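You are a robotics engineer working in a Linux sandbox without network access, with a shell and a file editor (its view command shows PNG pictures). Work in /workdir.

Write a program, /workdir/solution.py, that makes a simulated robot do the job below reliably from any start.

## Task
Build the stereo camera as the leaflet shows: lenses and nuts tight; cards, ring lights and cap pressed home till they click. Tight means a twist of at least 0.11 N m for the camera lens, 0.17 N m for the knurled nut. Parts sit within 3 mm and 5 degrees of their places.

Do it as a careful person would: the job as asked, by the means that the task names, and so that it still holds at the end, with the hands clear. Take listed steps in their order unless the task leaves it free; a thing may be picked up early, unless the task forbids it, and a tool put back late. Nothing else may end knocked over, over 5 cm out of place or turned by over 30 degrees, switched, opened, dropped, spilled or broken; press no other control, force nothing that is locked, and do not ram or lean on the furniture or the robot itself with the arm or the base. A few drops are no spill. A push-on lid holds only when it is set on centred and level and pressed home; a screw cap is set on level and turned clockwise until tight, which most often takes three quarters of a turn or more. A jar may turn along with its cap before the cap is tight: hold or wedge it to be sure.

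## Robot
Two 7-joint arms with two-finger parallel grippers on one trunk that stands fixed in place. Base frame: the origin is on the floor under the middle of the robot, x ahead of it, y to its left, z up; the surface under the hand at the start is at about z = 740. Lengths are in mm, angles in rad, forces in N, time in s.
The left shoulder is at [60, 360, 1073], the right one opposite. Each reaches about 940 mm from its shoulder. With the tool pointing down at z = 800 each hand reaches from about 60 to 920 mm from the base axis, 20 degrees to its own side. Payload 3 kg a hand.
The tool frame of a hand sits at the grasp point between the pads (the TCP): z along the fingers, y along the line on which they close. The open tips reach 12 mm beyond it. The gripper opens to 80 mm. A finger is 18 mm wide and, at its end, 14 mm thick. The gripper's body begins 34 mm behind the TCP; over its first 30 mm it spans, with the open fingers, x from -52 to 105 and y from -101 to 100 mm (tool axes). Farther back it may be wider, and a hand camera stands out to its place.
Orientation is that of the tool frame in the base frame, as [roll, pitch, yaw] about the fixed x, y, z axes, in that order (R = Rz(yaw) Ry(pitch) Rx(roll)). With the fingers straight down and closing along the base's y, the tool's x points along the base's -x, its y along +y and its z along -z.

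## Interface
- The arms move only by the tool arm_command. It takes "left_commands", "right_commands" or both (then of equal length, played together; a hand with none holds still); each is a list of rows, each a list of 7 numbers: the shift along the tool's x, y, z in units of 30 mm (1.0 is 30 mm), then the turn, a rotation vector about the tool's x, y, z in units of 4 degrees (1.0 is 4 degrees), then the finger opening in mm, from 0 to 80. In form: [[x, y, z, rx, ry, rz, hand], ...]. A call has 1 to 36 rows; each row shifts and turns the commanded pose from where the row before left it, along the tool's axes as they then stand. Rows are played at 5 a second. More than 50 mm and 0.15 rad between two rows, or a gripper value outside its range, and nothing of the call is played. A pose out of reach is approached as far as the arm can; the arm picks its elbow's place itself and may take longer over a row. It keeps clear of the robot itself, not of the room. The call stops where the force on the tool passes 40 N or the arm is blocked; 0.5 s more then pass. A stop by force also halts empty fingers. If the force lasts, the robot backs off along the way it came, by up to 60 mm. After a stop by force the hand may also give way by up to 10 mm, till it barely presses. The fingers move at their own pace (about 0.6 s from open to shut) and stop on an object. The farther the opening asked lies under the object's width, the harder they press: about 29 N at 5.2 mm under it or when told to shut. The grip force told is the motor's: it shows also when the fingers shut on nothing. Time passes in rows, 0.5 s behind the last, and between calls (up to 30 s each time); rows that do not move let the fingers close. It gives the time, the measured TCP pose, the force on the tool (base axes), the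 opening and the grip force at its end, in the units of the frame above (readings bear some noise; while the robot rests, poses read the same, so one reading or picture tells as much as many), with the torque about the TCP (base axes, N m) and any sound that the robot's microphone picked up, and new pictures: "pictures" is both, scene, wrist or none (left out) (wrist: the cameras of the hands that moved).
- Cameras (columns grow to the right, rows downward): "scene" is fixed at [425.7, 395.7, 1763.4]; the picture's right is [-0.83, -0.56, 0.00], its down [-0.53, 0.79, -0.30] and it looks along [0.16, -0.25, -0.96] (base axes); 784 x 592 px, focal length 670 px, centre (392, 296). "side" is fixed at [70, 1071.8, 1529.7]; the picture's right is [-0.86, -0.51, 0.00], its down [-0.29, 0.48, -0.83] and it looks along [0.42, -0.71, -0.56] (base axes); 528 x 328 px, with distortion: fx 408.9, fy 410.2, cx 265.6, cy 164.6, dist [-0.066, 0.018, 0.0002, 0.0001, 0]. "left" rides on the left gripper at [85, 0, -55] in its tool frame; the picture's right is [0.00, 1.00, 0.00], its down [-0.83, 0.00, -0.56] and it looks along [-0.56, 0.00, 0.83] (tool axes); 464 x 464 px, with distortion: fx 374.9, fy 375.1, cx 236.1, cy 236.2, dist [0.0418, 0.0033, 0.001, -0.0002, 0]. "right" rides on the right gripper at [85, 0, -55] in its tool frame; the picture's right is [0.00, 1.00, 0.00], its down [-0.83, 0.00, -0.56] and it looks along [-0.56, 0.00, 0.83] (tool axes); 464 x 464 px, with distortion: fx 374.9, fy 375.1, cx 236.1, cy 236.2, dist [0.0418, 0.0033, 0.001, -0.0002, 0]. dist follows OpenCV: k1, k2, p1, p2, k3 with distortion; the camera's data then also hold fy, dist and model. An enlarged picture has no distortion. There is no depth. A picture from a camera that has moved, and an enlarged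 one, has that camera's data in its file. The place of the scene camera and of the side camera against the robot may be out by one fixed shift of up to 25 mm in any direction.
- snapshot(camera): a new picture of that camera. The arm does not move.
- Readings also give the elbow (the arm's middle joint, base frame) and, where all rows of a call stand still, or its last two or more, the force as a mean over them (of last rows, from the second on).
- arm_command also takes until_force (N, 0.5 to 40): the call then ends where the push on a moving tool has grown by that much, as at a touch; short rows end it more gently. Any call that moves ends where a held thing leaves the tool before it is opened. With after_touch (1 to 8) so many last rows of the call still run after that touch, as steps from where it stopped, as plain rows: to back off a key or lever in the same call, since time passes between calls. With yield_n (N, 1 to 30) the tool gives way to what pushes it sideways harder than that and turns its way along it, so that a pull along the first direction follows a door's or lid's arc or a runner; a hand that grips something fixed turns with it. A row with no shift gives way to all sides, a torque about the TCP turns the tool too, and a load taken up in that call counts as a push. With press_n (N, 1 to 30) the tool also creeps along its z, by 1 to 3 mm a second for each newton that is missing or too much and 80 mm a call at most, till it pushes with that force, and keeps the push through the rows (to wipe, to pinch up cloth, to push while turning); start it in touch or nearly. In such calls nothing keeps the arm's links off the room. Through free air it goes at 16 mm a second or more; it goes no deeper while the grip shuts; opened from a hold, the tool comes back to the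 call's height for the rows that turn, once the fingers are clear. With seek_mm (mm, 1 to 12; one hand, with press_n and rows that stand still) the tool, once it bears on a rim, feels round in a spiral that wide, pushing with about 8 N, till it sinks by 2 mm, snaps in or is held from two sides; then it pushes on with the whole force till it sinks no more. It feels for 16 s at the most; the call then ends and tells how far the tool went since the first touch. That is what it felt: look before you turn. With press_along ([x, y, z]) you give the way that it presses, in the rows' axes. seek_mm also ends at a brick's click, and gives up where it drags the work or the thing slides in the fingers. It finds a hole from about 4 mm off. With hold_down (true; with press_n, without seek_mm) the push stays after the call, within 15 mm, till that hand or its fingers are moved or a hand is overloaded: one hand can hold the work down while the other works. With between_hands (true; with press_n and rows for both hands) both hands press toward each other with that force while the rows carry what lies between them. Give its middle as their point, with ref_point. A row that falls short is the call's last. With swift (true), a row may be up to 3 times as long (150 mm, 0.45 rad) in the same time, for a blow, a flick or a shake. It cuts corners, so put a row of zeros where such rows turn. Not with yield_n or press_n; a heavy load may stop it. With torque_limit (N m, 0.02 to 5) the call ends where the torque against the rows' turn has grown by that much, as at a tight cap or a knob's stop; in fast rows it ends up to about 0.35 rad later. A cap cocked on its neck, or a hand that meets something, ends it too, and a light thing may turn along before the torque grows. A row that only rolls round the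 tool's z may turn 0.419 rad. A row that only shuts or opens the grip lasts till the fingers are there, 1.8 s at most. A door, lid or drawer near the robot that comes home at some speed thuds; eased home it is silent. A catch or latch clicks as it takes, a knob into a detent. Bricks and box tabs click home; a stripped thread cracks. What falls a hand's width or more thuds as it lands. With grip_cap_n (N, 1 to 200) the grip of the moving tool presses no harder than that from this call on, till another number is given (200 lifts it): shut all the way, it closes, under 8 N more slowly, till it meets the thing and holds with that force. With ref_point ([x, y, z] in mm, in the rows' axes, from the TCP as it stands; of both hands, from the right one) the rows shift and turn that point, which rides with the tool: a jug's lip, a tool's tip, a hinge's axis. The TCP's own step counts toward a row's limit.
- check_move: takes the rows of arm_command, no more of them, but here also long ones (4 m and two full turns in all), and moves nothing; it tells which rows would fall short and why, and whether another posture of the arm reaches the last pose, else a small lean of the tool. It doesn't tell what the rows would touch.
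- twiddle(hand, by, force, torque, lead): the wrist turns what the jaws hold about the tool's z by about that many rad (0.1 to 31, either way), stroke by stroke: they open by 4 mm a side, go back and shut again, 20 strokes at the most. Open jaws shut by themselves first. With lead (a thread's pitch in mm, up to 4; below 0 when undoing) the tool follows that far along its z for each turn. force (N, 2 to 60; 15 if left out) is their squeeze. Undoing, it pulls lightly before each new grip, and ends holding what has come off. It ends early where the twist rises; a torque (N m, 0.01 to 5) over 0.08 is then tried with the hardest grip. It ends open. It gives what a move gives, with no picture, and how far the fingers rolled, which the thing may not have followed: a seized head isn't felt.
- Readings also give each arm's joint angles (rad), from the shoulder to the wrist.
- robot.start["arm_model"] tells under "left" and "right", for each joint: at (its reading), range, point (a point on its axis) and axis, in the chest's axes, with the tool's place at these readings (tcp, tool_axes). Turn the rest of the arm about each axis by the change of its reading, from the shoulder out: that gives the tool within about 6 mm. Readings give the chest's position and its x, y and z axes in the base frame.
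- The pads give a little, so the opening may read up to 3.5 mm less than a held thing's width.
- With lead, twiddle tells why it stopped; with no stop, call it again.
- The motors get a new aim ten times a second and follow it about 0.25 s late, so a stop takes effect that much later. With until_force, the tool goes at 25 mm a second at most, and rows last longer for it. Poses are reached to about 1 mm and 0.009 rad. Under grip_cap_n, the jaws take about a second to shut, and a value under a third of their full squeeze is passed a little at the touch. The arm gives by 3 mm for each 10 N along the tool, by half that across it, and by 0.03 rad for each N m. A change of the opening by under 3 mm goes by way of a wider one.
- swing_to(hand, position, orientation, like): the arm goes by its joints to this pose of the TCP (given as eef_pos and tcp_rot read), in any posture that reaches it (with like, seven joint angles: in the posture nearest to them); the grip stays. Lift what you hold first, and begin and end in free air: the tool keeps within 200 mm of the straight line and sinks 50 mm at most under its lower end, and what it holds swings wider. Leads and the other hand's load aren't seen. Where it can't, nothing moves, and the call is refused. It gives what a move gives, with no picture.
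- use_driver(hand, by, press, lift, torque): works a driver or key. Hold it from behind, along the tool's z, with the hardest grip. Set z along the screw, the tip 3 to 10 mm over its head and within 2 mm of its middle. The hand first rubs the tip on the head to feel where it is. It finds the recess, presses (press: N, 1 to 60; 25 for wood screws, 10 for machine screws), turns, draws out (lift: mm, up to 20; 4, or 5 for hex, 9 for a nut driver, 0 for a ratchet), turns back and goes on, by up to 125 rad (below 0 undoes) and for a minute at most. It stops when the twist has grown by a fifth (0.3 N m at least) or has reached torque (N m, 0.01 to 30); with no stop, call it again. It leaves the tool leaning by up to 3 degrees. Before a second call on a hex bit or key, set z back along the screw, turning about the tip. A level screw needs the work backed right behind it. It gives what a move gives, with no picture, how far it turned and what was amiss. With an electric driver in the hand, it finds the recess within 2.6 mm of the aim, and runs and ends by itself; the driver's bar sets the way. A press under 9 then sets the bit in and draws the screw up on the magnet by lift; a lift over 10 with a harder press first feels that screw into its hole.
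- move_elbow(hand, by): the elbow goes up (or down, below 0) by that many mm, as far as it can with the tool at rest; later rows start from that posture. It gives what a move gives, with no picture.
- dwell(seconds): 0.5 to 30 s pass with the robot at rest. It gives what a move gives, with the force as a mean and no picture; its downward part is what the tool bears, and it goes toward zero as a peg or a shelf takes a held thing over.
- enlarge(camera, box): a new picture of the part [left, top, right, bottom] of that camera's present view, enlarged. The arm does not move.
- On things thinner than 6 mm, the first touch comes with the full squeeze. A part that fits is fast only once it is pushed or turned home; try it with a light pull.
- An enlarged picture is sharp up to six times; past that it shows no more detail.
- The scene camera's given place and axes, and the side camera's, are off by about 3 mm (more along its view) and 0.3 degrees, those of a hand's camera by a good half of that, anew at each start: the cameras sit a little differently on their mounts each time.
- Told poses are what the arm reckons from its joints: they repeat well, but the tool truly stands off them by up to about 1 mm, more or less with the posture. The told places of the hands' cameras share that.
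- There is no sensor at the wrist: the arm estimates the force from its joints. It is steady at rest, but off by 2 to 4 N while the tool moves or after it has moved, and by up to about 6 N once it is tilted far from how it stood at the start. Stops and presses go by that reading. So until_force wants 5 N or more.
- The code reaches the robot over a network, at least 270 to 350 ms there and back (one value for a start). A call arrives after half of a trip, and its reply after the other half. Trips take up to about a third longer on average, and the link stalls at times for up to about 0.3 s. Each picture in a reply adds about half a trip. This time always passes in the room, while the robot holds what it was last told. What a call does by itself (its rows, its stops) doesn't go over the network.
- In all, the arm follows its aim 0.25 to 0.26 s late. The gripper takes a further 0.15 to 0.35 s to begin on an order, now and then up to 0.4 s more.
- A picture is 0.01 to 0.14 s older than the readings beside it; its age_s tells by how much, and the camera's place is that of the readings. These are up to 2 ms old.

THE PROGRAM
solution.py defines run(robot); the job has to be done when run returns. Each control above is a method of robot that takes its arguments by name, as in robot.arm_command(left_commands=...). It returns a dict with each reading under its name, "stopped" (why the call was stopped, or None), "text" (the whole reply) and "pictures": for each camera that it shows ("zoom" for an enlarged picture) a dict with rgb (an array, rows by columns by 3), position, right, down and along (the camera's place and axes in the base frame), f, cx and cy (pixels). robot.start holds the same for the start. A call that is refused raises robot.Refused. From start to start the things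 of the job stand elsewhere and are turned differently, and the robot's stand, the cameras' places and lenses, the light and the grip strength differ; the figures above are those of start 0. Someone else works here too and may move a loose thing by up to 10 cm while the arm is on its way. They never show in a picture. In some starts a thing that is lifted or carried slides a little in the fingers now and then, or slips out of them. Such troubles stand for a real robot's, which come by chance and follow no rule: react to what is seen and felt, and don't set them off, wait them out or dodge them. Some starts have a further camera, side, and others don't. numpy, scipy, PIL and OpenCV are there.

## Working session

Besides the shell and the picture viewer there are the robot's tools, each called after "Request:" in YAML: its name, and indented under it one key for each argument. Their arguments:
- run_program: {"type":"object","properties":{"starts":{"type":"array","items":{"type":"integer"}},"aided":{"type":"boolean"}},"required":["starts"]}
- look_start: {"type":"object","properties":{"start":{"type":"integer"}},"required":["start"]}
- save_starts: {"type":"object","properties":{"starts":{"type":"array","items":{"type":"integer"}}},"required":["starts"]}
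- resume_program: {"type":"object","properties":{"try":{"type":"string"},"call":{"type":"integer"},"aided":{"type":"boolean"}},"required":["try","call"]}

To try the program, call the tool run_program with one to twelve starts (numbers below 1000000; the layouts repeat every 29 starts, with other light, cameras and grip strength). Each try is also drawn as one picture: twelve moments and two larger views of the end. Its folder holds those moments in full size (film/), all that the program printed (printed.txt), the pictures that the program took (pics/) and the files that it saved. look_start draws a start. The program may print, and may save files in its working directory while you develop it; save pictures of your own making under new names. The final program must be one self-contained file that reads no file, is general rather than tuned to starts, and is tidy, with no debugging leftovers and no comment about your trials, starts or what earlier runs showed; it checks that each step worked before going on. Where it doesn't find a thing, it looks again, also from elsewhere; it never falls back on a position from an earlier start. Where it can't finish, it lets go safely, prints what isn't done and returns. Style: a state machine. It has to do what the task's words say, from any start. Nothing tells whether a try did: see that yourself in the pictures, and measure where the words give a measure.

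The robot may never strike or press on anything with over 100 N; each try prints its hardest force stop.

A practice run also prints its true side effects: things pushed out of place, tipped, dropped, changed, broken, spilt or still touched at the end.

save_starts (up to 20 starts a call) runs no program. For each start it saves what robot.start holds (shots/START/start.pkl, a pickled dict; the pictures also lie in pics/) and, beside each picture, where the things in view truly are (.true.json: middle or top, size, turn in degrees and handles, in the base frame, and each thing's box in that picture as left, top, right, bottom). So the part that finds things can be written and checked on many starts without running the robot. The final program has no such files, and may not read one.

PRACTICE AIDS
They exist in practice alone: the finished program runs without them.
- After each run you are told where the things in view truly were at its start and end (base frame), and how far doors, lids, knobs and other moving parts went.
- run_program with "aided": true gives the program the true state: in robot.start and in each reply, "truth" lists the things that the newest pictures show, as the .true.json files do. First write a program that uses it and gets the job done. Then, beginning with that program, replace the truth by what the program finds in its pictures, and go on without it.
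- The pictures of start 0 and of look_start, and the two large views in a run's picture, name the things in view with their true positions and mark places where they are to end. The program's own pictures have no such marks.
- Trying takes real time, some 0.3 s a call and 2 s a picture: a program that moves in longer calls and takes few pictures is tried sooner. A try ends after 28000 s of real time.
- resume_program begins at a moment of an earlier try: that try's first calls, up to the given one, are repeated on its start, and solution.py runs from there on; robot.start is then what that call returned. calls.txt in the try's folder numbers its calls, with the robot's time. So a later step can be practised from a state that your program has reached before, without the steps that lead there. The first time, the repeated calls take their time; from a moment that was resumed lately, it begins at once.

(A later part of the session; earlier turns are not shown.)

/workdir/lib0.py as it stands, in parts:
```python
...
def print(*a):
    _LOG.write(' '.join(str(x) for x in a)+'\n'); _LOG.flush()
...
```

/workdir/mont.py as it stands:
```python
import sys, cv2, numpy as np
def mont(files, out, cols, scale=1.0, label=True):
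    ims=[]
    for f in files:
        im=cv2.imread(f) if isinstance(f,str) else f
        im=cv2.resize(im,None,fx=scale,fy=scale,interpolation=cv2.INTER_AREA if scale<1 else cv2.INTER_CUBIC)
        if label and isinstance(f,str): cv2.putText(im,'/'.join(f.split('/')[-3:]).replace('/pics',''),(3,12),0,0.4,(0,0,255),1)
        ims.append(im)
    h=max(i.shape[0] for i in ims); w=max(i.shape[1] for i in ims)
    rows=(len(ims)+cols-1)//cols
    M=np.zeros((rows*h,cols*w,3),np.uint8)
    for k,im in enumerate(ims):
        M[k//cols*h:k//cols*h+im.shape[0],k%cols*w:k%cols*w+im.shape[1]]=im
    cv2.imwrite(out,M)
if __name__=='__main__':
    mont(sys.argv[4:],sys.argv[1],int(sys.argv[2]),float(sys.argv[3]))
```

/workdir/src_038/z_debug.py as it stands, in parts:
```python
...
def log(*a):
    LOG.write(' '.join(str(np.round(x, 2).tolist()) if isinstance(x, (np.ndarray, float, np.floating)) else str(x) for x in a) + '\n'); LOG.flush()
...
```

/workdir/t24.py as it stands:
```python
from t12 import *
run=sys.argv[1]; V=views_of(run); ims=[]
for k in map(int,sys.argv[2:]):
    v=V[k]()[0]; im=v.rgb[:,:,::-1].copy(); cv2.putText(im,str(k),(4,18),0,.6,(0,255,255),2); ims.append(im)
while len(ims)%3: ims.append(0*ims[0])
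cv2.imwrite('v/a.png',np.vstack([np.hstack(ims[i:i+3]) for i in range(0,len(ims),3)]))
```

View /workdir/v/a.png

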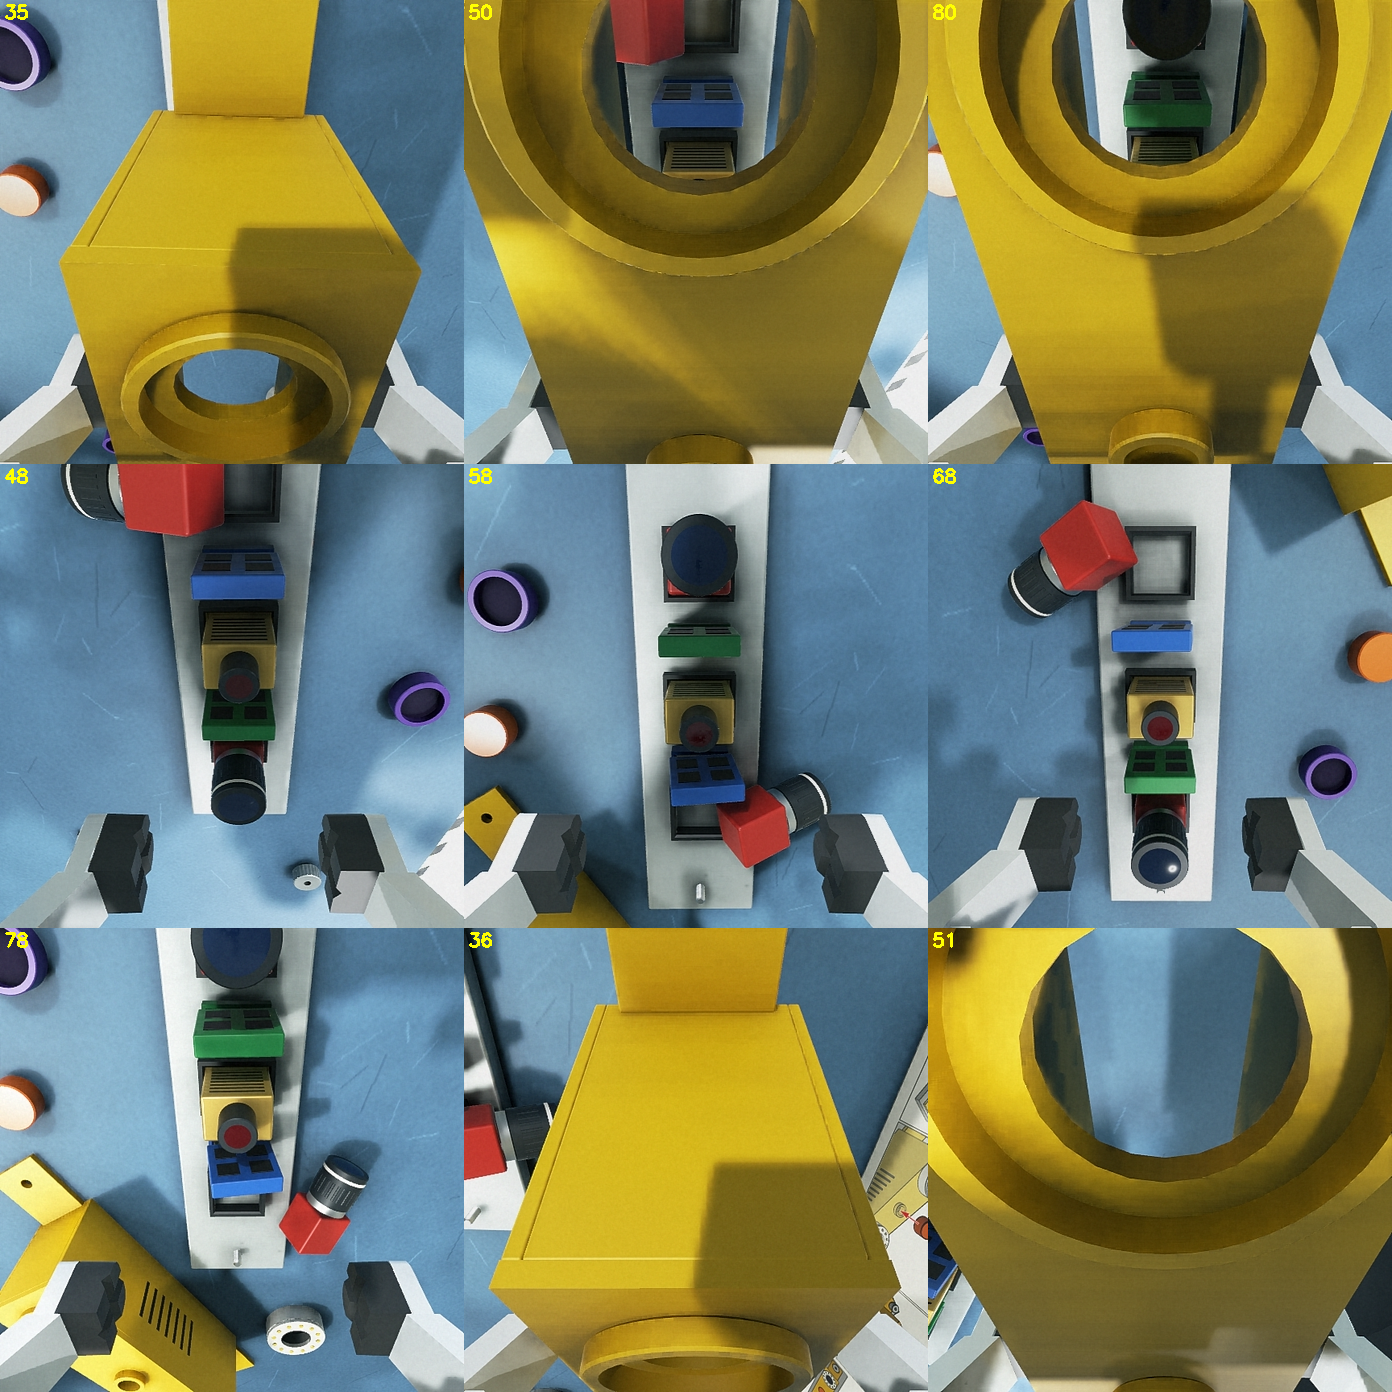

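```bash
cd /workdir; grep -n -E "^(!!|end|   (plan|identify|likeliest|found))" runs/039_start147/log.txt | cut -c1-230 | sed -n '9,60p'
```

```text
318:   plan left hood relocate 21.8 [847.83, 62.09, 832.99, -31.09, -18.0, 0.0] -> [580.0, 88.0, 832.99, -31.09, -18.0, 0.0] cost 16.52 cpu 0.38
328:!! grasp Setback the fingers did not get hold of the hood 
348:   found [('base', 704, 86, -89), ('hood?', 848, 63, 89), ('ring ', 760, -424, 0), ('ring ', 774, -267, 0), ('filte', 568, -230, 0), ('filte', 549, -300, 0), ('cap', 684, -224, 0), ('nut', 614, 339, 0), ('nut', 840, 399, 0), (
360:   identify hood sure 0.72 [798.74, 53.35, 782.0] lean 0 guess [848.23, 63.13, 782.0] 
362:   plan left hood step 53.8 [798.74, 53.35, 806.38, 80.81, 10.0, 0.0] -> [704.45, 85.59, 818.66, -89.08, 10.0, 0.0] cost 3.57 cpu 0.08
400:   plan left nut step 24.2 [840.31, 399.06, 757.23, -20.0, -26.0, 0.0] -> [701.84, 225.97, 774.62, -51.03, -26.0, 0.0] cost 8.36 cpu 0.16
463:   plan left nut relocate 24.2 [614.19, 338.56, 754.5, -50.0, 0.0, 0.0] -> [580.0, -8.0, 754.5, -120.0, 0.0, 0.0] cost 16.49 cpu 0.5
488:   plan right nut step 24.2 [579.32, -8.29, 757.23, 39.7, -26.0, 0.0] -> [705.94, -55.35, 774.16, 128.91, -26.0, 0.0] cost 8.35 cpu 0.08
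502:!! carry Setback the nut has left the fingers 
523:   found [('base', 704, 86, -89), ('ring ', 760, -424, 0), ('ring ', 774, -267, 0), ('filte', 568, -230, 0), ('filte', 549, -300, 0), ('cap', 684, -224, 0), ('nut?', 520, 33, 0), ('leafl', 923, 162, 1), ('holde', 778, 337, 90)
535:   identify nut sure 0.63 [520.04, 32.94, 748.1] lean 180 guess [519.78, 32.79, 748.0] 
537:   plan right nut tumble 24.2 [520.04, 36.84, 756.05, 90.03, 51.0, -0.0] -> [564.0, 24.0, 758.39, 90.03, -30.0, 0.0] cost 46.73 cpu 0.55
566:   identify nut sure 0.49 [566.08, 27.28, 752.06] lean 90 guess [564.0, 31.24, 752.2] 
567:!! examine Setback the nut is not where it was thought to be 
587:   likeliest nut 6 merit 0.30 [960.0, 372.0, 748.0] 
612:   likeliest nut 16 merit 0.60 [684.0, -660.0, 748.0] 
613:   found [('base', 703, 86, -89), ('ring ', 760, -424, 0), ('ring ', 774, -267, 0), ('filte', 568, -230, 0), ('filte', 549, -300, 0), ('cap', 684, -224, 0), ('nut?', 684, -660, 0), ('leafl', 923, 162, 1), ('holde', 778, 337, 9
624:   identify nut sure 0.13 [680.81, -667.56, 748.1] lean 180 guess [684.0, -660.0, 748.0] 
625:!! examine Setback the nut is not where it was thought to be 
648:   likeliest nut 6 merit 0.35 [804.0, -272.0, 748.0] 
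649:   found [('base', 704, 86, -89), ('ring ', 760, -424, 0), ('ring ', 774, -267, 0), ('filte', 568, -230, 0), ('filte', 549, -300, 0), ('cap', 684, -224, 0), ('nut?', 804, -272, 0), ('leafl', 923, 162, 1), ('holde', 778, 337, 9
660:   identify nut sure 0.00 [795.06, -268.42, 748.48] lean 78 guess [804.0, -272.0, 748.0] 
661:!! examine Setback the nut is not where it was thought to be 
682:   likeliest nut 6 merit 0.32 [944.0, 372.0, 748.0] 
683:   found [('base', 704, 86, -89), ('ring ', 760, -424, 0), ('ring ', 774, -267, 0), ('filte', 568, -230, 0), ('filte', 549, -300, 0), ('cap', 684, -224, 0), ('nut?', 944, 372, 0), ('leafl', 923, 162, 1), ('holde', 778, 337, 90
697:   identify nut sure 0.31 [962.37, 369.21, 774.87] lean 35 guess [944.0, 372.0, 748.0] 
698:!! examine Setback the nut is not where it was thought to be 
718:   likeliest nut 6 merit 0.35 [932.0, -48.0, 748.0] 
719:   found [('base', 704, 86, -89), ('ring ', 760, -424, 0), ('ring ', 774, -267, 0), ('filte', 568, -230, 0), ('filte', 549, -300, 0), ('cap', 684, -224, 0), ('nut?', 932, -48, 0), ('leafl', 923, 162, 1), ('holde', 778, 337, 90
730:   identify nut sure 0.46 [960.19, -43.08, 760.23] lean 90 guess [932.0, -48.0, 748.0] 
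731:!! examine Setback the nut is not where it was thought to be 
752:   likeliest nut 6 merit 0.32 [980.0, 376.0, 748.0] 
753:   found [('base', 704, 85, -89), ('ring ', 760, -424, 0), ('ring ', 774, -267, 0), ('filte', 568, -230, 0), ('filte', 549, -300, 0), ('cap', 684, -224, 0), ('nut?', 980, 376, 0), ('leafl', 923, 162, 1), ('holde', 778, 337, 90
765:   identify nut sure 0.26 [996.95, 364.97, 750.63] lean 61 guess [980.0, 376.0, 748.0] 
766:!! examine Setback the nut is not where it was thought to be 
786:   likeliest nut 6 merit 0.31 [968.0, -48.0, 748.0] 
787:   found [('base', 704, 86, -89), ('ring ', 760, -424, 0), ('ring ', 774, -267, 0), ('filte', 568, -230, 0), ('filte', 549, -300, 0), ('cap', 684, -224, 0), ('nut?', 968, -48, 0), ('leafl', 923, 162, 1), ('holde', 778, 337, 90
798:   identify nut sure 0.26 [978.56, -47.9, 760.19] lean 68 guess [968.0, -48.0, 748.0] 
799:!! examine Setback the nut is not where it was thought to be 
820:   found [('base', 704, 86, -89), ('ring ', 760, -424, 0), ('ring ', 774, -267, 0), ('filte', 568, -230, 0), ('filte', 549, -300, 0), ('cap', 684, -224, 0), ('nut?', 1096, -36, 0), ('leafl', 923, 162, 1), ('holde', 778, 337, 9
831:   identify nut sure 0.33 [1094.03, -36.22, 752.17] lean 90 guess [1096.39, -36.27, 748.0] 
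832:!! examine Setback the nut is not where it was thought to be 
855:   likeliest nut 6 merit 0.27 [788.0, -420.0, 748.0] 
880:   likeliest nut 16 merit 0.36 [788.0, -428.0, 748.0] 
881:   found [('base', 703, 86, -89), ('ring ', 760, -424, 0), ('ring ', 774, -267, 0), ('filte', 568, -230, 0), ('filte', 549, -300, 0), ('cap', 684, -224, 0), ('nut?', 788, -428, 0), ('leafl', 923, 162, 1), ('holde', 778, 337, 9
892:   identify nut sure 0.11 [778.68, -428.09, 752.04] lean 90 guess [788.0, -428.0, 748.0] 
893:!! examine Setback the nut is not where it was thought to be 
916:   likeliest nut 6 merit 0.28 [1096.0, 396.0, 748.0] 
941:   likeliest nut 16 merit 0.30 [648.0, -648.0, 748.0] 
942:   found [('base', 703, 86, -89), ('ring ', 760, -424, 0), ('ring ', 774, -267, 0), ('filte', 568, -230, 0), ('filte', 549, -300, 0), ('cap', 684, -224, 0), ('nut?', 648, -648, 0), ('leafl', 923, 162, 1), ('holde', 778, 337, 9
953:   identify nut sure 0.02 [615.35, -662.72, 752.13] lean 90 guess [648.0, -648.0, 748.0] 
954:!! examine Setback the nut is not where it was thought to be 
```

```bash
cd /workdir; cat src/c_tumbled.py; sed -n '/def still_shows/,/^$/p' src/c_survey.py
```

```text
# ---------------------------------------------------------------------------------------------
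# Telling how a part lies
# ---------------------------------------------------------------------------------------------

def spread_directions(count):
    z, a = np.linspace(-1, 1, count + 2)[1:-1], np.arange(count) * np.pi * (3 - np.sqrt(5))
    return np.c_[np.sqrt(1 - z * z) * np.cos(a), np.sqrt(1 - z * z) * np.sin(a), z]


DIRECTIONS = spread_directions(240)
ANY_ATTITUDES = Rotation.random(2500, random_state=0).as_matrix()
RESTS = np.array([turn(Z, yaw) @ face for face in Rotation.create_group('O').as_matrix()
                  for yaw in np.arange(0, 90, 1.2)])


def tipping(start, end):
    """The shortest turn that takes one direction to another."""
    axis = np.cross(start, end)
    angle = np.arctan2(np.linalg.norm(axis), start @ end)
    return turn(unit(axis) if axis.any() else unit(np.cross(start, [1, 2, 3])), np.degrees(angle))


@lru_cache(None)
def aspects(kind):
    """A part as seen from each direction: points about its middle, their colours and their area."""
    model = standing(kind, 0, 0, z=1e4)
    size, seen = np.linalg.norm(model.bounds.half), []
    pixels = np.array(list(product(np.linspace(-1, 1, 50), repeat=2))) * size
    for direction in DIRECTIONS:
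        right, down, along = tipping(Z, -direction).T
        view = View(dict(rgb=np.zeros((3, 3, 3)), position=model.middle - 6 * size * along,
                         right=right, down=down, along=along, f=6 * size, cx=0, cy=0))
        colour, depth = view.render(pixels, [model])
        hits = np.flatnonzero(colour)
        some = hits[np.linspace(0, len(hits) - 1, 160).astype(int)]
        seen.append((view.eye + view.rays(pixels[some]) * depth[some, None] - model.middle,
                     colour[some], len(hits) * (size / 24.5) ** 2 / len(some)))
    return tuple(np.array(part) for part in zip(*seen))


class Evidence:
    """What a view shows, set against what the known things would make it show."""
    STRIDE = 2

    def __init__(self, view, scene, tabletop):
        self.view = view
        tones = balanced(view.tones)[::self.STRIDE, ::self.STRIDE]
        rows, columns = np.indices(tones.shape[:2])
        pixels = np.c_[columns.ravel(), rows.ravel()] * self.STRIDE
        colour, depth = view.render(pixels, scene)
        cells = np.rint((view.on_level(pixels, TABLE)[:, :2] - GRID[0, 0]) / CELL).astype(int)
        on_top = np.pad(tabletop, 1)[tuple((cells + 1).clip(0, np.array(tabletop.shape) + 1).T)]
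        known = np.where(colour == 0, on_top, ~is_any(colour, 'hand')).reshape(rows.shape)
        unlike = np.array([self.unlike(tones, tone) for tone in TONES])
        self.gains = (unlike[colour.reshape(rows.shape), rows, columns] - unlike) * known
        self.depth = depth.reshape(rows.shape)

    @staticmethod
    def unlike(tones, tone):
        """From 0 to 1, how unlikely each pixel is to show this colour in some light or shade."""
        chroma, hue = np.diff(tones, axis=2) - CAST, np.diff(tone)
        depth = np.clip(chroma @ hue / (hue @ hue + 1e-9), 0.6, 1.0)
        light = np.maximum(np.abs(tones.mean(2) - tone.mean() + 0.05) - 0.55, 0)
        misfit = np.linalg.norm(chroma - depth[..., None] * hue, axis=2) + 0.4 * light
        leeway = 0.15 if (tone == TONES[0]).all() else 0.25 + 0.15 * np.linalg.norm(hue)
        return np.clip(misfit / leeway, 0, 1)

    def lookup(self, points):
        """Where points fall in the picture, and whether nothing known hides them."""
        pixels, depth = self.view.project(points)
        last = np.array(self.depth.shape[::-1]) - 1
        cells = np.rint(pixels / self.STRIDE).astype(int).clip(0, last)
        rows, columns = cells[..., 1], cells[..., 0]
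        return rows, columns, self.view.inside(pixels) & (depth < self.depth[rows, columns] + 3)

    def gain(self, points, colours):
        """For each point, how much better its colour explains the picture than what is known."""
        rows, columns, shows = self.lookup(points)
        return shows * self.gains[colours, rows, columns]

    def trace(self, points, kind):
        """For each point, how much it shows of any of a part's colours, above all the main ones."""
        colours, counts = np.unique(aspects(kind)[1], return_counts=True)
        gains = self.gains[colours] * np.sqrt(counts / counts.max())[:, None, None]
        rows, columns, shows = self.lookup(points)
        return shows * gains.max(0)[rows, columns]

    def support(self, kind, middles, axes):
        """The area of the picture, in square mm, that each of many poses of a part explains."""
        points, colours, areas = aspects(kind)
        which = (np.einsum('ni,nij->nj', self.view.eye - middles, axes) @ DIRECTIONS.T).argmax(1)
        points = middles[:, None] + points[which] @ axes.transpose(0, 2, 1)
        return self.gain(points, colours[which]).sum(1) * areas[which]


def resting(thing, up, floor=TABLE):
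    """The thing laid down where it is, with the direction `up` made vertical."""
    thing = thing.copy()
    thing.shift(np.r_[0, 0, 0, Rotation.from_matrix(tipping(up, Z)).as_rotvec()], thing.middle)
    thing.position[2] += floor - thing.corners()[:, 2].min()
    return thing


def top_face(thing):
    """The direction in the room that would point up if the thing settled as it lies."""
    x, y, along = thing.axes.T
    sides = [unit(Z - along * along[2])] if thing.is_round else [x, y, -x, -y]
    return max([along, -along] + (sides if abs(along[2]) < 0.9 else []), key=lambda face: face[2])


def likeliest_place(kind, views, scene, tabletop, mirages):
    """Where the colours of a part show that nothing known accounts for, and how clearly."""
    ground, half = Ground(scene), np.sort(standing(kind, 0, 0).bounds.half)
    floors, total, seen = ground.heights[ground.cells(GRID)], 0, 0
    points = np.dstack([GRID, floors + half[0]])
    for view in views:
        evidence = Evidence(view, scene, tabletop)
        total, seen = total + evidence.trace(points, kind), seen + evidence.lookup(points)[2]
    merit = np.maximum(total, 0) / np.maximum(seen, 1.5)
    merit = cv2.GaussianBlur(merit, (0, 0), half[1] / CELL / 2)
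    leaflet = Ground([thing for thing in scene if thing.kind == 'leaflet'])
    is_possible = (floors < TABLE + 110) & (leaflet.heights[leaflet.cells(GRID)] < TABLE + 15)
    merit *= credit(GRID, kind, mirages) * is_possible
    cell = np.unravel_index(merit.argmax(), merit.shape)
    return merit[cell], Thing(kind, np.r_[GRID[cell], floors[cell]], np.eye(3), certainty=GUESSED)


def credit(places, kind, mirages):
    """How far a sighting at each place is to be believed, after those that proved false."""
    count = sum(np.linalg.norm(places[..., :2] - mirage.middle[:2], axis=-1) < 35
                for mirage in mirages if mirage.kind == kind)
    return 0.4 ** count


def centre_of(guess, evidence, ground):
    """The place near a guess, on the table or on some thing, that most shows a part's colours."""
    half, ticks = np.sort(guess.bounds.half), np.arange(-48, 49, 4)
    offsets = np.array(list(product(ticks, ticks, np.arange(half[0], min(half[2], 45) + 12, 5))))
    middles = offsets + [*guess.middle[:2], TABLE]
    raised = middles + np.outer(ground.heights[ground.cells(middles)] - TABLE, Z)
    middles = np.vstack([middles, raised[raised[:, 2] > middles[:, 2]]])
    ball = DIRECTIONS[::4] * half[1] * np.resize([1.0, 0.4, 0.8, 0.6], (60, 1))
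    merit = sum(e.trace(middles[:, None] + ball, guess.kind).mean(1) for e in evidence)
    return middles[(merit - np.linalg.norm((middles - guess.middle)[:, :2], axis=1) / 150).argmax()]


def settle(thing, views, scene):
    """Fits a thing in all six ways, then lays it flat if that suits the views as well."""
    swing = 120 / np.linalg.norm(thing.bounds.half)
    ways = ([slide(axis, 2) for axis in np.eye(3)]
            + [swivel(axis, swing) for axis in thing.axes.T[:2 if thing.is_round else 3]])
    for _ in range(2):
        score, count = fit(views, [thing], scene, ways, False)
    lowest = thing.corners()[:, 2].min()
    is_raised = lowest > TABLE + 3
    flat = resting(thing, top_face(thing), lowest if is_raised else TABLE)
    gap = np.abs(flat.corners() - thing.corners()).max()
    if gap < 6:
        ways = on_table(flat, 2, swing) + [slide(Z, 2)] * int(is_raised)
        flat_score, flat_count = fit(views, [flat], scene, ways, False)
        if flat_score > score - (0.2 if gap < 3 else 0.05):
            return flat, flat_score + 0.05, flat_count
    return thing, score, count


def identify(guess, views, scene, tabletop):
    """How a part lies near a guessed place, in whatever attitude. Also gives how sure that is."""
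    kind, random = guess.kind, np.random.default_rng(0)
    evidence = [Evidence(view, scene, tabletop) for view in views]
    half, size = guess.bounds.half, np.linalg.norm(guess.bounds.half)
    strides = np.r_[np.maximum(half / 4, 4), 7 / np.sqrt(size ** 2 - half ** 2) ** 0.95]
    corners = guess.to_own(guess.corners()) - guess.bounds.centre

    def support(middles, axes):
        sunk = np.maximum(TABLE - 1 - middles[:, 2] - (axes[:, 2] @ corners.T).min(1), 0)
        return sum(e.support(kind, middles, axes) for e in evidence) - 8 * size * sunk

    def improve(middle, axes, strides):
        for scale in 0.8 ** np.arange(11):
            steps = random.normal(size=(70, 6)) * scale * strides
            middles, turns = middle + steps[:, :3] @ axes.T, Rotation.from_rotvec(steps[:, 3:])
            best = np.argsort(support(middles, axes @ turns.as_matrix()))[-7:]
            middle, axes = middles[best].mean(0), axes @ turns[best].mean().as_matrix()
        return support(middle[None], axes[None])[0], middle, axes

    attitudes = np.concatenate([RESTS, ANY_ATTITUDES])
    scatter = random.normal(size=(len(attitudes), 3, 1)) * np.where(half > 100, 30, 2.5)[:, None]
    middles = centre_of(guess, evidence, Ground(scene)) + (attitudes @ scatter)[..., 0]
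    middles[:len(RESTS):2, 2] = TABLE - (RESTS[::2, 2] @ corners.T).min(1)
    merit, tries = support(middles, attitudes), []
    for _ in range(10):
        best = merit.argmax()
        tries.append(improve(middles[best], attitudes[best], strides))
        change = attitudes[best].T @ attitudes
        twist = np.degrees(np.arctan2(change[:, 1, 0], change[:, 0, 0]))
        is_alike = (change[:, 2, 2] > 0.8) & (np.abs(wrap(twist, SYMMETRY.get(kind, 1))) < 30)
        merit[is_alike] = -np.inf
    tries.sort(key=lambda item: -item[0])
    most, middle, axes = tries[0]
    flipped = improve(middle, axes @ turn(Y, 180), strides * np.repeat([0.5, 0.2], 3))
    found = []
    for _, middle, axes in tries[:3] + [flipped]:
        if kind == 'filter' and axes[2, 2] < 0:     # it is the same either way up
            axes = axes @ turn(Y, 180)
        thing = guess.placed(middle - axes @ guess.bounds.centre, axes)
        thing, score, count = settle(thing, views, scene)
        area = support(thing.middle[None], thing.axes[None])[0]
        rank = (score - 0.3) * count * np.clip(area / max(most, 1), 0, 1)
        found.append((rank, score, area, thing))
    _, score, area, thing = max(found, key=lambda item: item[0])
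    return score * np.clip(area / (20 * len(views) * aspects(kind)[2].min()), 0, 1), thing
    def still_shows(self, thing, scene):
        """Whether a thing that was found before is still where it was."""
        copy = thing.copy()
        score = self.confirm(copy, [other for other in scene if other is not thing], 2, 2)
        return (score > 0.4 and self.colour_match(copy) > 0.4
                and np.abs(copy.corners() - thing.corners()).max() < 6)
```

```bash
cd /workdir; export OMP_NUM_THREADS=1; sed -n '524,590p' runs/039_start147/log.txt | grep -E "look|identify|fit" | cut -c1-160; cat src/c_survey.py
```

```text
   look 59 [518.2, 30.9, 846.3, 59.51, 0.4, -0.09]
   look 60 [519.1, 32.7, 845.1, -55.78, -0.23, -0.21]
   look 61 [518.9, 32.5, 844.6, -170.89, -0.17, 0.21]
   identify nut sure 0.63 [520.04, 32.94, 748.1] lean 180 guess [519.78, 32.79, 748.0] 
   look 62 [520.4, 37.5, 847.4, 89.52, 50.99, 0.06]
      fit approach nut 1 score 0.75 n 68 moved [-0.98, -0.02, 0.0] [0.0, 0.0, 0.0] at [519.06, 32.93, 756.1] 45.0 
   look 63 [561.1, 30.8, 845.0, 61.68, 0.29, -0.03]
   look 64 [562.6, 30.2, 844.5, -53.32, -0.17, -0.09]
   look 65 [563.4, 30.3, 845.1, -168.37, -0.11, 0.21]
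   identify nut sure 0.49 [566.08, 27.28, 752.06] lean 90 guess [564.0, 31.24, 752.2] 
   look 66 [620.7, 480.3, 1149.6, -0.06, 19.71, 0.09]
   look 67 [740.1, 300.6, 1099.8, -0.09, 0.11, -0.21]
   look 68 [620.6, 179.8, 1150.7, -0.23, 19.94, -0.09]
   look 69 [620.6, -339.2, 1149.5, -0.14, 19.77, -0.19]
   look 70 [739.8, -158.9, 1099.5, -0.03, 0.17, -0.21]
   look 71 [619.4, -99.8, 1150.1, -0.14, 19.77, -0.36]
      fit best_fit base 10 score 0.76 n 556 moved [-0.13, -0.22, 0.0] [0.0, 0.0, -0.0] at [703.94, 85.57, 739.93] -89.3 
      fit best_fit base 10 score 0.77 n 556 moved [-0.4, -0.22, 0.0] [0.0, 0.0, -0.11] at [703.94, 85.56, 739.93] -89.3 
   look 72 [720.3, 620.4, 1059.2, 30.12, 15.01, 0.2]


# ---------------------------------------------------------------------------------------------
# Finding things on the table
# ---------------------------------------------------------------------------------------------

CELL = 4.0
GRID = np.dstack(np.meshgrid(np.arange(340, 1140, CELL), np.arange(-680, 840, CELL), indexing='ij'))
HIDDEN = -1
CAST = np.array([0.12, 0.05])   # the hue that grey things have once a picture is balanced
LEAFLET_WIDTH, LEAFLET_SLOPE, LEAFLET_HEIGHT = 410.0, 60.0, 270.0

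# The colours told apart in wide views, each with the least share of its full depth that counts.
HUES = {'table': 0.9, 'grey': 1.0, 'red': 0.45, 'orange': 0.7, 'gold': 0.6, 'yellow': 0.85,
        'green': 0.6, 'blue': 0.9, 'purple': 0.55}
MARKS = {
    'base': ('grey', 'black', 'green', 'blue'), 'hood': ('yellow', 'gold'),
    'green card': ('green',), 'blue card': ('blue',), 'ring light': ('grey',),
    'projector': ('gold', 'yellow'), 'cube': ('red',), 'filter': ('purple',), 'cap': ('orange',),
    'nut': ('grey',), 'lens': ('black',),
}
SYMMETRY = {'base': 360, 'hood': 180, 'green card': 180, 'blue card': 180, 'projector': 180,
            'cube': 90}
# The edge points that a sighting needs to count in full, where shadows or paper look much alike.
FULL_SIGHTING = {'base': 150, 'hood': 150, 'ring light': 70, 'lens': 70, 'nut': 30}


def is_any(labels, *colours):
    return np.isin(labels, [COLOURS.index(name) for name in colours])


def balanced(tones):
    """A picture's tones, with the table's blue taken as the measure of the light."""
    bluish = (tones[..., 2] - tones[..., 0] > 0.3) & (tones[..., 1] - tones[..., 0] > 0.15)
    return tones - np.median(tones[bluish], axis=0) + TONES[0] if bluish.mean() > 0.05 else tones


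def sort_colours(view):
    """Labels each pixel with a colour."""
    tones = balanced(view.tones)
    chroma, misfits = np.diff(tones, axis=2), []
    for name, palest in HUES.items():
        hue = np.diff(TONES[COLOURS.index(name)])
        depth = np.clip(chroma @ hue / (hue @ hue), palest, 1.2)
        misfits.append(np.linalg.norm(chroma - depth[..., None] * hue, axis=2))
    labels = np.array([COLOURS.index(name) for name in HUES])[np.argmin(misfits, axis=0)]
    shade = cv2.morphologyEx(tones[..., 1], cv2.MORPH_BLACKHAT, np.ones((45, 45), np.uint8))
    dark = (shade * misfits[0] > 0.055) & (tones[..., 2] < TONES[0, 2] - 0.3)
    labels[dark & is_any(labels, 'table', 'grey', 'blue')] = COLOURS.index('black')
    return labels


def leaflet_board(foot, yaw, width):
    """The leaflet on its stand; it leans away from the robot along `yaw`."""
    cuts = np.linspace(0, LEAFLET_HEIGHT / np.sin(np.radians(LEAFLET_SLOPE)), 25)
    return Thing('leaflet', np.array([*foot, TABLE]), turn(Z, yaw) @ turn(Y, 90 - LEAFLET_SLOPE),
                 [block('white', 30, width, low, high, x=15) for low, high in zip(cuts, cuts[1:])])


class Survey:
    """Wide views of the table, and the search for things in them."""

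    def __init__(self, views):
        self.views, self.labels = views, [sort_colours(view) for view in views]
        for view, labels in zip(self.views, self.labels):
            coarse = np.dstack(np.meshgrid(*[np.arange(2, n, 4) for n in labels.shape[::-1]]))
            hand = is_any(view.render(coarse.reshape(-1, 2), [])[0], 'hand')
            hand = cv2.dilate(hand.reshape(coarse.shape[:2]).astype(np.uint8), np.ones((3, 3)))
            hand = cv2.resize(hand, labels.shape[::-1], interpolation=cv2.INTER_NEAREST)
            labels[hand > 0] = HIDDEN
        self.tabletop = self._tabletop()

    def _tabletop(self):
        """The cells of the grid that lie within the outline of the table."""
        bare = (self.share(('table',), TABLE) > 0.6).astype(np.uint8)
        bare = cv2.morphologyEx(bare, cv2.MORPH_OPEN, np.ones((7, 7), np.uint8))
        patches = cv2.findContours(bare, cv2.RETR_EXTERNAL, cv2.CHAIN_APPROX_SIMPLE)[0]
        if patches:
            cv2.fillConvexPoly(bare, cv2.convexHull(max(patches, key=cv2.contourArea)), 2)
        return cv2.erode(bare, np.ones((5, 5), np.uint8)) == 2

    def explain(self, thing, pad=2.0):
        """Blanks out a thing that has been found, so that it is not taken for another."""
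        for view, labels in zip(self.views, self.labels):
            mask = np.zeros(labels.shape, np.uint8)
            for solid in thing.solids:
                pixels, depth = view.project(thing.to_room(solid.grown(pad).edges(X * 1e3, 3.0)[0]))
                if (depth > 10).any():
                    cv2.fillConvexPoly(mask, cv2.convexHull(pixels[depth > 10].astype(np.int32)), 1)
            labels[mask > 0] = HIDDEN

    def share(self, colours, z):
        """For each cell of the grid at height z, the share of views that show these colours."""
        marked, seen = np.zeros((2, *GRID.shape[:2]), np.float32)
        for view, labels in zip(self.views, self.labels):
            pixels = view.project(np.dstack([GRID, np.full(GRID.shape[:2], z)]))[0]
            masks = np.dstack([is_any(labels, *colours), labels != HIDDEN])
            flat = cv2.remap(cv2.blur(masks.astype(np.float32), (3, 3)),
                             pixels.clip(-9, 9999).astype(np.float32), None, cv2.INTER_LINEAR)
            marked, seen = marked + flat[..., 0], seen + flat[..., 1]
        return marked / np.maximum(seen, 0.5)

    def spots(self, model, count):
        """The likeliest places and turns for a thing, judged by its colours alone."""
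        share = self.share(MARKS[model.kind], model.middle[2])
        length, width = np.ptp(model.outline(), axis=0)[:2] / 2
        is_long = length > 50
        if not is_long:
            length = width = (length + width) / 2 + 1
        size = int((length + 20) / CELL)
        cells = np.dstack(np.meshgrid(*[np.arange(-size, size + 1) * CELL] * 2, indexing='ij'))
        yaws, answers = np.arange(0, 180, 5) if is_long else [0], []
        for yaw in yaws:
            own = np.abs(cells @ turn(Z, yaw)[:2, :2])
            off = ((own - [length, width]).max(2) if is_long
                   else np.linalg.norm(own, axis=2) - length)
            core, rim = off < 0, (off > 5) & (off < 20)
            kernel = core / core.sum() - 0.9 * rim / rim.sum()
            answers.append(cv2.filter2D(share, -1, kernel.astype(np.float32)))
        best, which = np.max(answers, axis=0) * self.tabletop, np.argmax(answers, axis=0)
        for _ in range(count):
            cell = np.unravel_index(best.argmax(), best.shape)
            if best[cell] < 0.1:
                return
            yield GRID[cell], yaws[which[cell]] if is_long else None
            best[np.linalg.norm(GRID - GRID[cell], axis=2) < 22] = 0

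    def best_view(self, thing, scene):
        """The view that shows the thing most fully and largest."""
        def merit(view):
            pixels, depth = view.project(thing.outline(10.0))
            free = view.inside(pixels, 6) & (view.render(pixels, scene)[1] > depth - 15)
            return free.mean() ** 4 * view.focal / np.linalg.norm(thing.middle - view.eye)
        return max(self.views, key=merit)

    def colour_match(self, thing):
        """How well the views show the thing's main colour on it and table around it."""
        inner, outer = [], []
        main = 'navy' if thing.kind == 'lens' and thing.lean < 4 else thing.body.colour
        for view, labels in zip(self.views, self.labels):
            corners = view.project(thing.outline())[0]
            margin = 10 * view.focal / np.linalg.norm(thing.middle - view.eye)
            pixels = np.linspace(corners.min(0) - margin, corners.max(0) + margin, 40)
            pixels = np.dstack(np.meshgrid(*pixels.T)).reshape(-1, 2)
            pixels = pixels[view.inside(pixels)]
            seen = labels[tuple(np.rint(pixels[:, ::-1]).astype(int).T)]
            colour = view.render(pixels, [thing])[0][seen != HIDDEN]
            marked = is_any(seen[seen != HIDDEN], *MARKS[thing.kind])
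            inner += list(marked[is_any(colour, main)])
            outer += list(marked[is_any(colour, 'table')])
        if min(len(inner), len(outer)) < 15:
            return 0.0
        return float(np.clip((np.mean(inner) - 1.5 * np.mean(outer)) / 0.6, 0, 1))

    def confirm(self, thing, scene, spread, degrees):
        """Fits a thing in its best view and tells how well its edges match."""
        view = self.best_view(thing, scene)
        score, count = fit([view], [thing], scene, on_table(thing, spread, degrees))
        return score * min(1.0, count / FULL_SIGHTING.get(thing.kind, 20))

    def still_shows(self, thing, scene):
        """Whether a thing that was found before is still where it was."""
        copy = thing.copy()
        score = self.confirm(copy, [other for other in scene if other is not thing], 2, 2)
        return (score > 0.4 and self.colour_match(copy) > 0.4
                and np.abs(copy.corners() - thing.corners()).max() < 6)

    def find(self, model, wanted, scene):
        """Up to `wanted` further things that rest as `model` does, each with how sure it is."""
        found = []
        for place, yaw in self.spots(model, wanted + 3) if wanted else ():
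            period = SYMMETRY.get(model.kind, 360) if model.axes[2, 2] > 0.9 else 360
            if yaw is not None:
                yaws, spread, degrees = np.arange(yaw, yaw + period, 180), 9, 2.5
            else:
                yaws, spread, degrees = [0] if model.looks_round else range(0, period, 30), 6, 8
            tries = []
            for angle in yaws:
                thing = model.moved([*(place - model.middle[:2]), 0])
                thing.shift(swivel(Z, angle), thing.middle)
                tries.append((self.confirm(thing, scene, spread, degrees), thing))
            score, thing = max(tries, key=lambda item: item[0])
            found.append((self.colour_match(thing) * np.sqrt(score), thing))
            found.sort(key=lambda item: -item[0])
            found = [item for k, item in enumerate(found) if all(
                item[1].distance(other.middle[None])[0] > 6 for _, other in found[:k])]
            if sum(sure > 0.8 for sure, _ in found) >= wanted:
                break
        return found[:wanted]

    def leaflet(self):
        """The leaflet, found by the line where its paper meets the table."""
        paper = self.share(('grey',), TABLE) > 0.6
        table = self.share(('table',), TABLE) > 0.6
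        wide = cv2.blur(paper.astype(np.float32), (15, 15)) > 0.5
        points = GRID[np.roll(table, 2, 0) & paper & np.roll(wide, -7, 0) & (GRID[..., 0] > 820)]
        lines = [(yaw, x, own[np.abs(own[:, 0] - x) < 5, 1])
                 for yaw in np.arange(-30, 30.1, 1.0) for own in [points @ turn(Z, yaw)[:2, :2]]
                 for x in np.unique(np.round(own[:, 0] / CELL) * CELL)]
        yaw, x, along = max(lines, key=lambda line: len(line[2]), default=(0, 0, []))
        if len(along) < 15:
            return None
        foot = turn(Z, yaw)[:2, :2] @ [x - 2, (along.min() + along.max()) / 2]
        return leaflet_board(foot, yaw, max(np.ptp(along), 2 * LEAFLET_WIDTH - np.ptp(along)))
```

```bash
cd /workdir; export OMP_NUM_THREADS=1; python t24.py 039_start147 63 64 65 68 70 71
```

```text
(no output)
```

View /workdir/v/a.png

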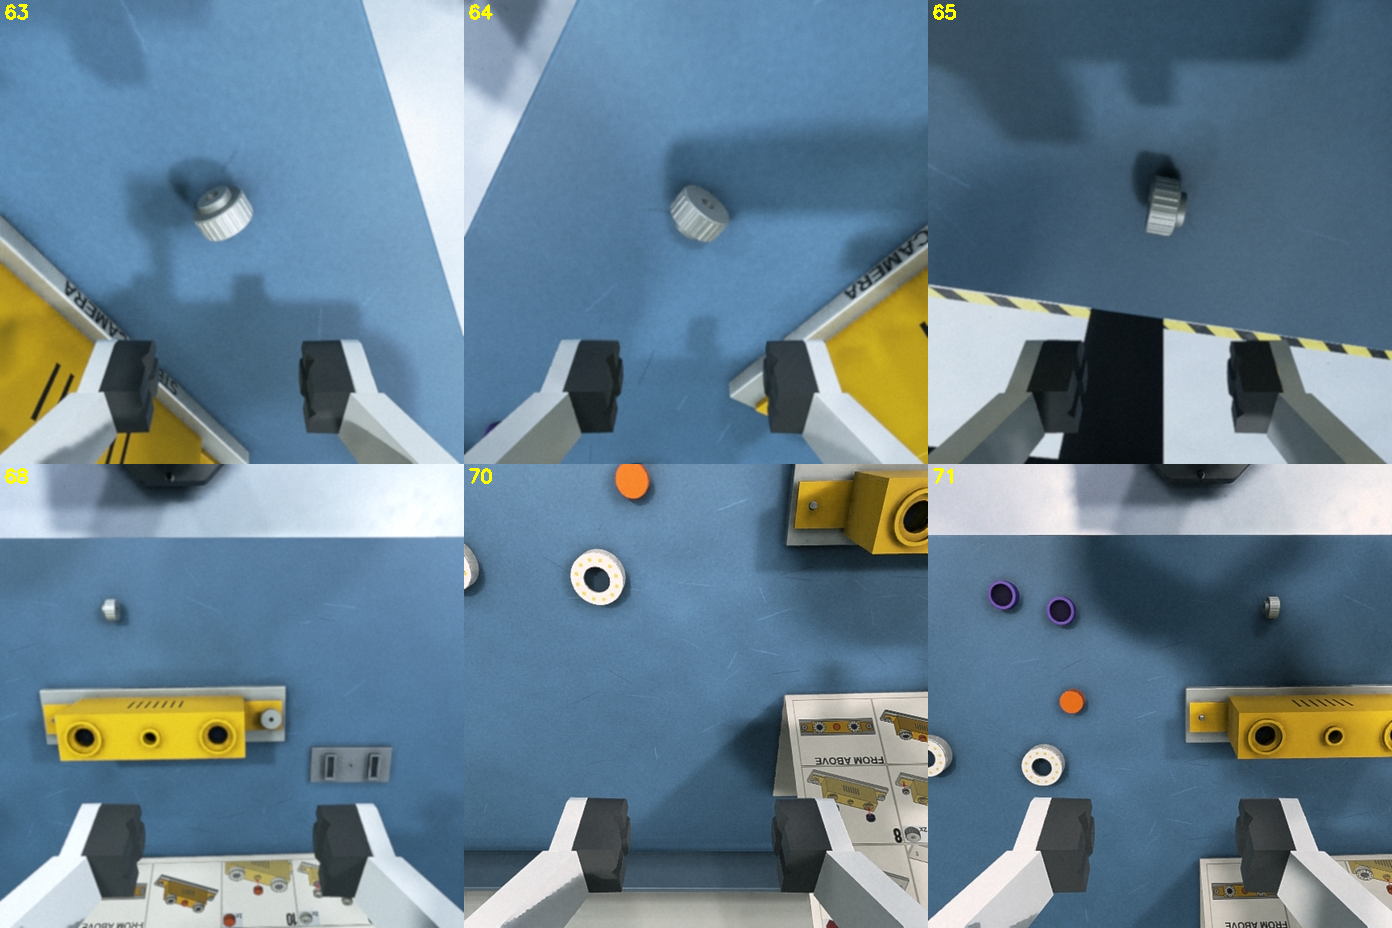

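```bash
cd /workdir; export OMP_NUM_THREADS=1; cat dev.py | head -60; cat > t36.py <<'EOF'
import re, glob, ast, numpy as np
rows=[]
for f in sorted(glob.glob('runs/03[1-9]_*/log.txt')+glob.glob('runs/04*/log.txt')):
    L=open(f).read().split('\n')
    for i,l in enumerate(L):
        m=re.match(r'   identify (.*?) sure (\S+) (\[.*?\]) lean (\d+) guess (\[.*?\])',l)
        if m:
            struck = L[i+1].startswith('!!')
            rows.append((float(m.group(2)), m.group(1), f.split('/')[1], i+1, m.group(3), m.group(4), round(float(np.linalg.norm(np.array(ast.literal_eval(m.group(3)))[:2]-ast.literal_eval(m.group(5))[:2]))), struck))
print(len(rows))
for r in sorted(rows):
    if r[0]<0.66: print(*r)
EOF
python t36.py
```

```text
import pickle,sys,glob,time
import numpy as np,cv2
from mont import mont
for f in sorted(glob.glob('/workdir/src/[a-y]_*.py')): exec(compile(open(f).read(),f,'exec'))
NAME={'camera base':'base','camera cube':'cube','pattern projector':'projector','camera hood':'hood','lens filter':'filter','image card':'green card','power card':'blue card','camera lens':'lens','knurled nut':'nut','ring light':'ring light','projector cap':'cap'}
def from_truth(t): return standing(NAME[t['name']],t['centre'][0],t['centre'][1],t['yaw'],t['foot_top_z'][0])
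def R5(q): return Rotation.from_euler('ZXY',[q[3],0,180+q[4]],degrees=True).as_matrix()
def dataset(s):
    d=pickle.load(open('/workdir/runs/009_start%s/data.pkl'%s,'rb'))
    things=[from_truth(t) for t in d['truth'].values()]
    return things,[(tag,h,View(p,Thing('hand',np.array(q[:3]),R5(q),fingers(80,1)+HAND_BODY[:1]))) for tag,h,q,p in d['pics']]
def overlay(view,groups,scene,k=1,text=''):
    im=cv2.resize(view.rgb[:,:,::-1],None,fx=k,fy=k,interpolation=cv2.INTER_CUBIC)
    for g in groups:
        e=Edges(view,g if isinstance(g,list) else [g],scene,3.0)
        if not len(e.points): continue
        o,w=e.nearest(1.5*e.tolerance); px=view.project(e.points)[0]
        for p,a,b in zip(px,o,w):
            cv2.circle(im,tuple(np.rint(((p+.5)*k-.5)*16).astype(int)),16,(0,255,0) if b>.5 and abs(a)<1.3*e.tolerance else (255,0,255),-1,cv2.LINE_AA,4)
    cv2.putText(im,text,(4,18),0,.55,(0,255,255),2); return im
190
0.0 cube 035_start50 245 [974.76, 474.9, 766.64] 82 10 True
0.0 cube 035_start50 355 [993.07, 70.81, 773.12] 111 23 True
0.0 cube 035_start50 410 [1002.35, 72.71, 763.76] 111 39 True
0.0 cube 035_start50 464 [572.29, -540.05, 760.2] 90 42 True
0.0 cube 035_start50 522 [1087.52, 521.79, 776.84] 117 32 True
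0.0 cube 035_start50 576 [634.13, -540.59, 759.68] 90 41 True
0.0 cube 035_start50 633 [700.22, -538.8, 759.45] 107 39 True
0.0 cube 035_start50 693 [918.8, 84.87, 759.97] 109 33 True
0.0 cube 035_start50 749 [968.63, 475.19, 761.67] 79 35 True
0.0 cube 035_start50 861 [975.03, 472.31, 772.11] 83 12 True
0.0 cube 035_start50 970 [525.9, -535.94, 762.69] 82 41 True
0.0 cube 035_start50 1029 [1083.69, -43.85, 793.62] 108 24 True
0.0 cube 035_start50 1087 [991.32, 68.95, 768.74] 93 23 True
0.0 lens 031_start248 267 [612.23, -197.06, 760.08] 26 5 True
0.0 nut 038_start131 422 [470.69, 96.92, 755.46] 90 58 True
0.0 nut 039_start144 461 [530.45, 200.87, 752.13] 90 9 True
0.0 nut 039_start147 660 [795.06, -268.42, 748.48] 78 10 True
0.0 nut 039_start151 760 [634.55, -61.63, 773.31] 90 76 True
0.01 lens 038_start136 329 [685.55, -51.76, 756.35] 43 2 True
0.02 nut 039_start147 953 [615.35, -662.72, 752.13] 90 36 True
0.07 lens 036_start114 42 [812.13, -619.42, 755.65] 0 25 True
0.11 lens 035_start55 308 [655.59, 49.85, 755.65] 0 3 True
0.11 nut 039_start147 892 [778.68, -428.09, 752.04] 90 9 True
0.13 nut 039_start147 624 [680.81, -667.56, 748.1] 180 8 True
0.23 cube 035_start50 804 [938.55, 80.09, 770.78] 95 22 True
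0.23 nut 035_start56 658 [995.95, 225.45, 752.03] 90 24 True
0.24 cube 035_start50 300 [933.32, 81.31, 769.87] 95 20 True
0.24 ring light 035_start52 774 [541.77, -447.77, 766.5] 90 76 True
0.26 nut 039_start147 765 [996.95, 364.97, 750.63] 61 20 True
0.26 nut 039_start147 798 [978.56, -47.9, 760.19] 68 11 True
0.27 nut 039_start147 1193 [1071.36, -38.6, 767.58] 90 33 True
0.31 nut 039_start147 697 [962.37, 369.21, 774.87] 35 19 True
0.33 nut 039_start147 831 [1094.03, -36.22, 752.17] 90 2 True
0.34 nut 039_start147 1314 [1048.89, 369.56, 774.87] 90 19 True
0.36 nut 039_start147 1076 [1085.08, 365.46, 753.44] 180 31 True
0.36 projector 039_start146 157 [920.07, 279.03, 764.97] 125 7 True
0.37 cube 035_start50 916 [1008.61, 467.0, 767.38] 86 13 True
0.37 nut 036_start115 567 [1074.92, 247.75, 752.13] 0 3 True
0.39 nut 035_start56 624 [972.23, 225.61, 752.16] 90 12 True
0.43 nut 039_start147 1255 [566.26, 27.45, 752.15] 90 2 True
0.46 nut 039_start147 730 [960.19, -43.08, 760.23] 90 29 True
0.47 nut 039_start147 1014 [986.37, -42.62, 758.0] 90 18 True
0.47 nut 039_start147 1135 [1016.96, 370.92, 774.3] 99 3 True
0.49 nut 039_start147 566 [566.08, 27.28, 752.06] 90 4 True
0.51 lens 036_start107 582 [664.94, -349.25, 754.76] 90 1 False
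0.51 lens 036_start107 666 [667.28, -341.74, 754.77] 90 7 False
0.53 lens 036_start107 780 [691.07, -328.68, 754.7] 90 1 False
0.54 lens 036_start107 988 [729.15, -350.67, 754.7] 90 10 False
0.55 lens 036_start107 752 [669.11, -338.66, 754.79] 90 3 False
0.58 nut 036_start115 601 [496.75, 172.37, 752.17] 90 4 False
0.59 nut 035_start57 700 [552.25, 46.33, 752.19] 90 1 False
0.6 lens 036_start107 905 [722.45, -343.55, 754.8] 90 3 False
0.6 nut 036_start116 521 [706.49, 327.78, 751.99] 90 3 False
0.61 green card 036_start112 84 [750.56, 384.95, 753.33] 98 4 False
0.61 green card 036_start112 111 [659.87, 499.19, 745.1] 90 1 False
0.62 cube 037_start121 203 [916.58, 323.99, 758.8] 0 1 False
0.62 nut 039_start148 483 [609.39, -33.42, 748.1] 0 1 False
0.63 cube 036_start111 225 [778.59, 507.94, 758.8] 0 1 False
0.63 lens 036_start107 554 [669.92, -345.31, 754.73] 90 2 False
0.63 nut 039_start147 535 [520.04, 32.94, 748.1] 180 0 False
0.64 lens 035_start55 290 [655.87, 51.35, 755.65] 0 83 False
0.64 lens 036_start107 876 [712.92, -342.35, 754.76] 90 7 False
0.64 nut 035_start56 819 [541.8, 355.6, 748.1] 0 1 False
0.64 ring light 035_start265 480 [553.8, -77.97, 748.95] 0 2 False
0.64 ring light 035_start265 673 [553.77, -77.89, 748.95] 0 2 False
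0.65 cube 037_start128 381 [726.28, 601.14, 754.8] 90 1 False
0.65 lens 036_start107 847 [712.81, -334.61, 754.78] 90 2 False
0.65 lens 039_start149 265 [602.63, -58.68, 755.65] 0 0 False
0.65 nut 037_start120 549 [662.83, -125.7, 748.1] 180 41 False
```

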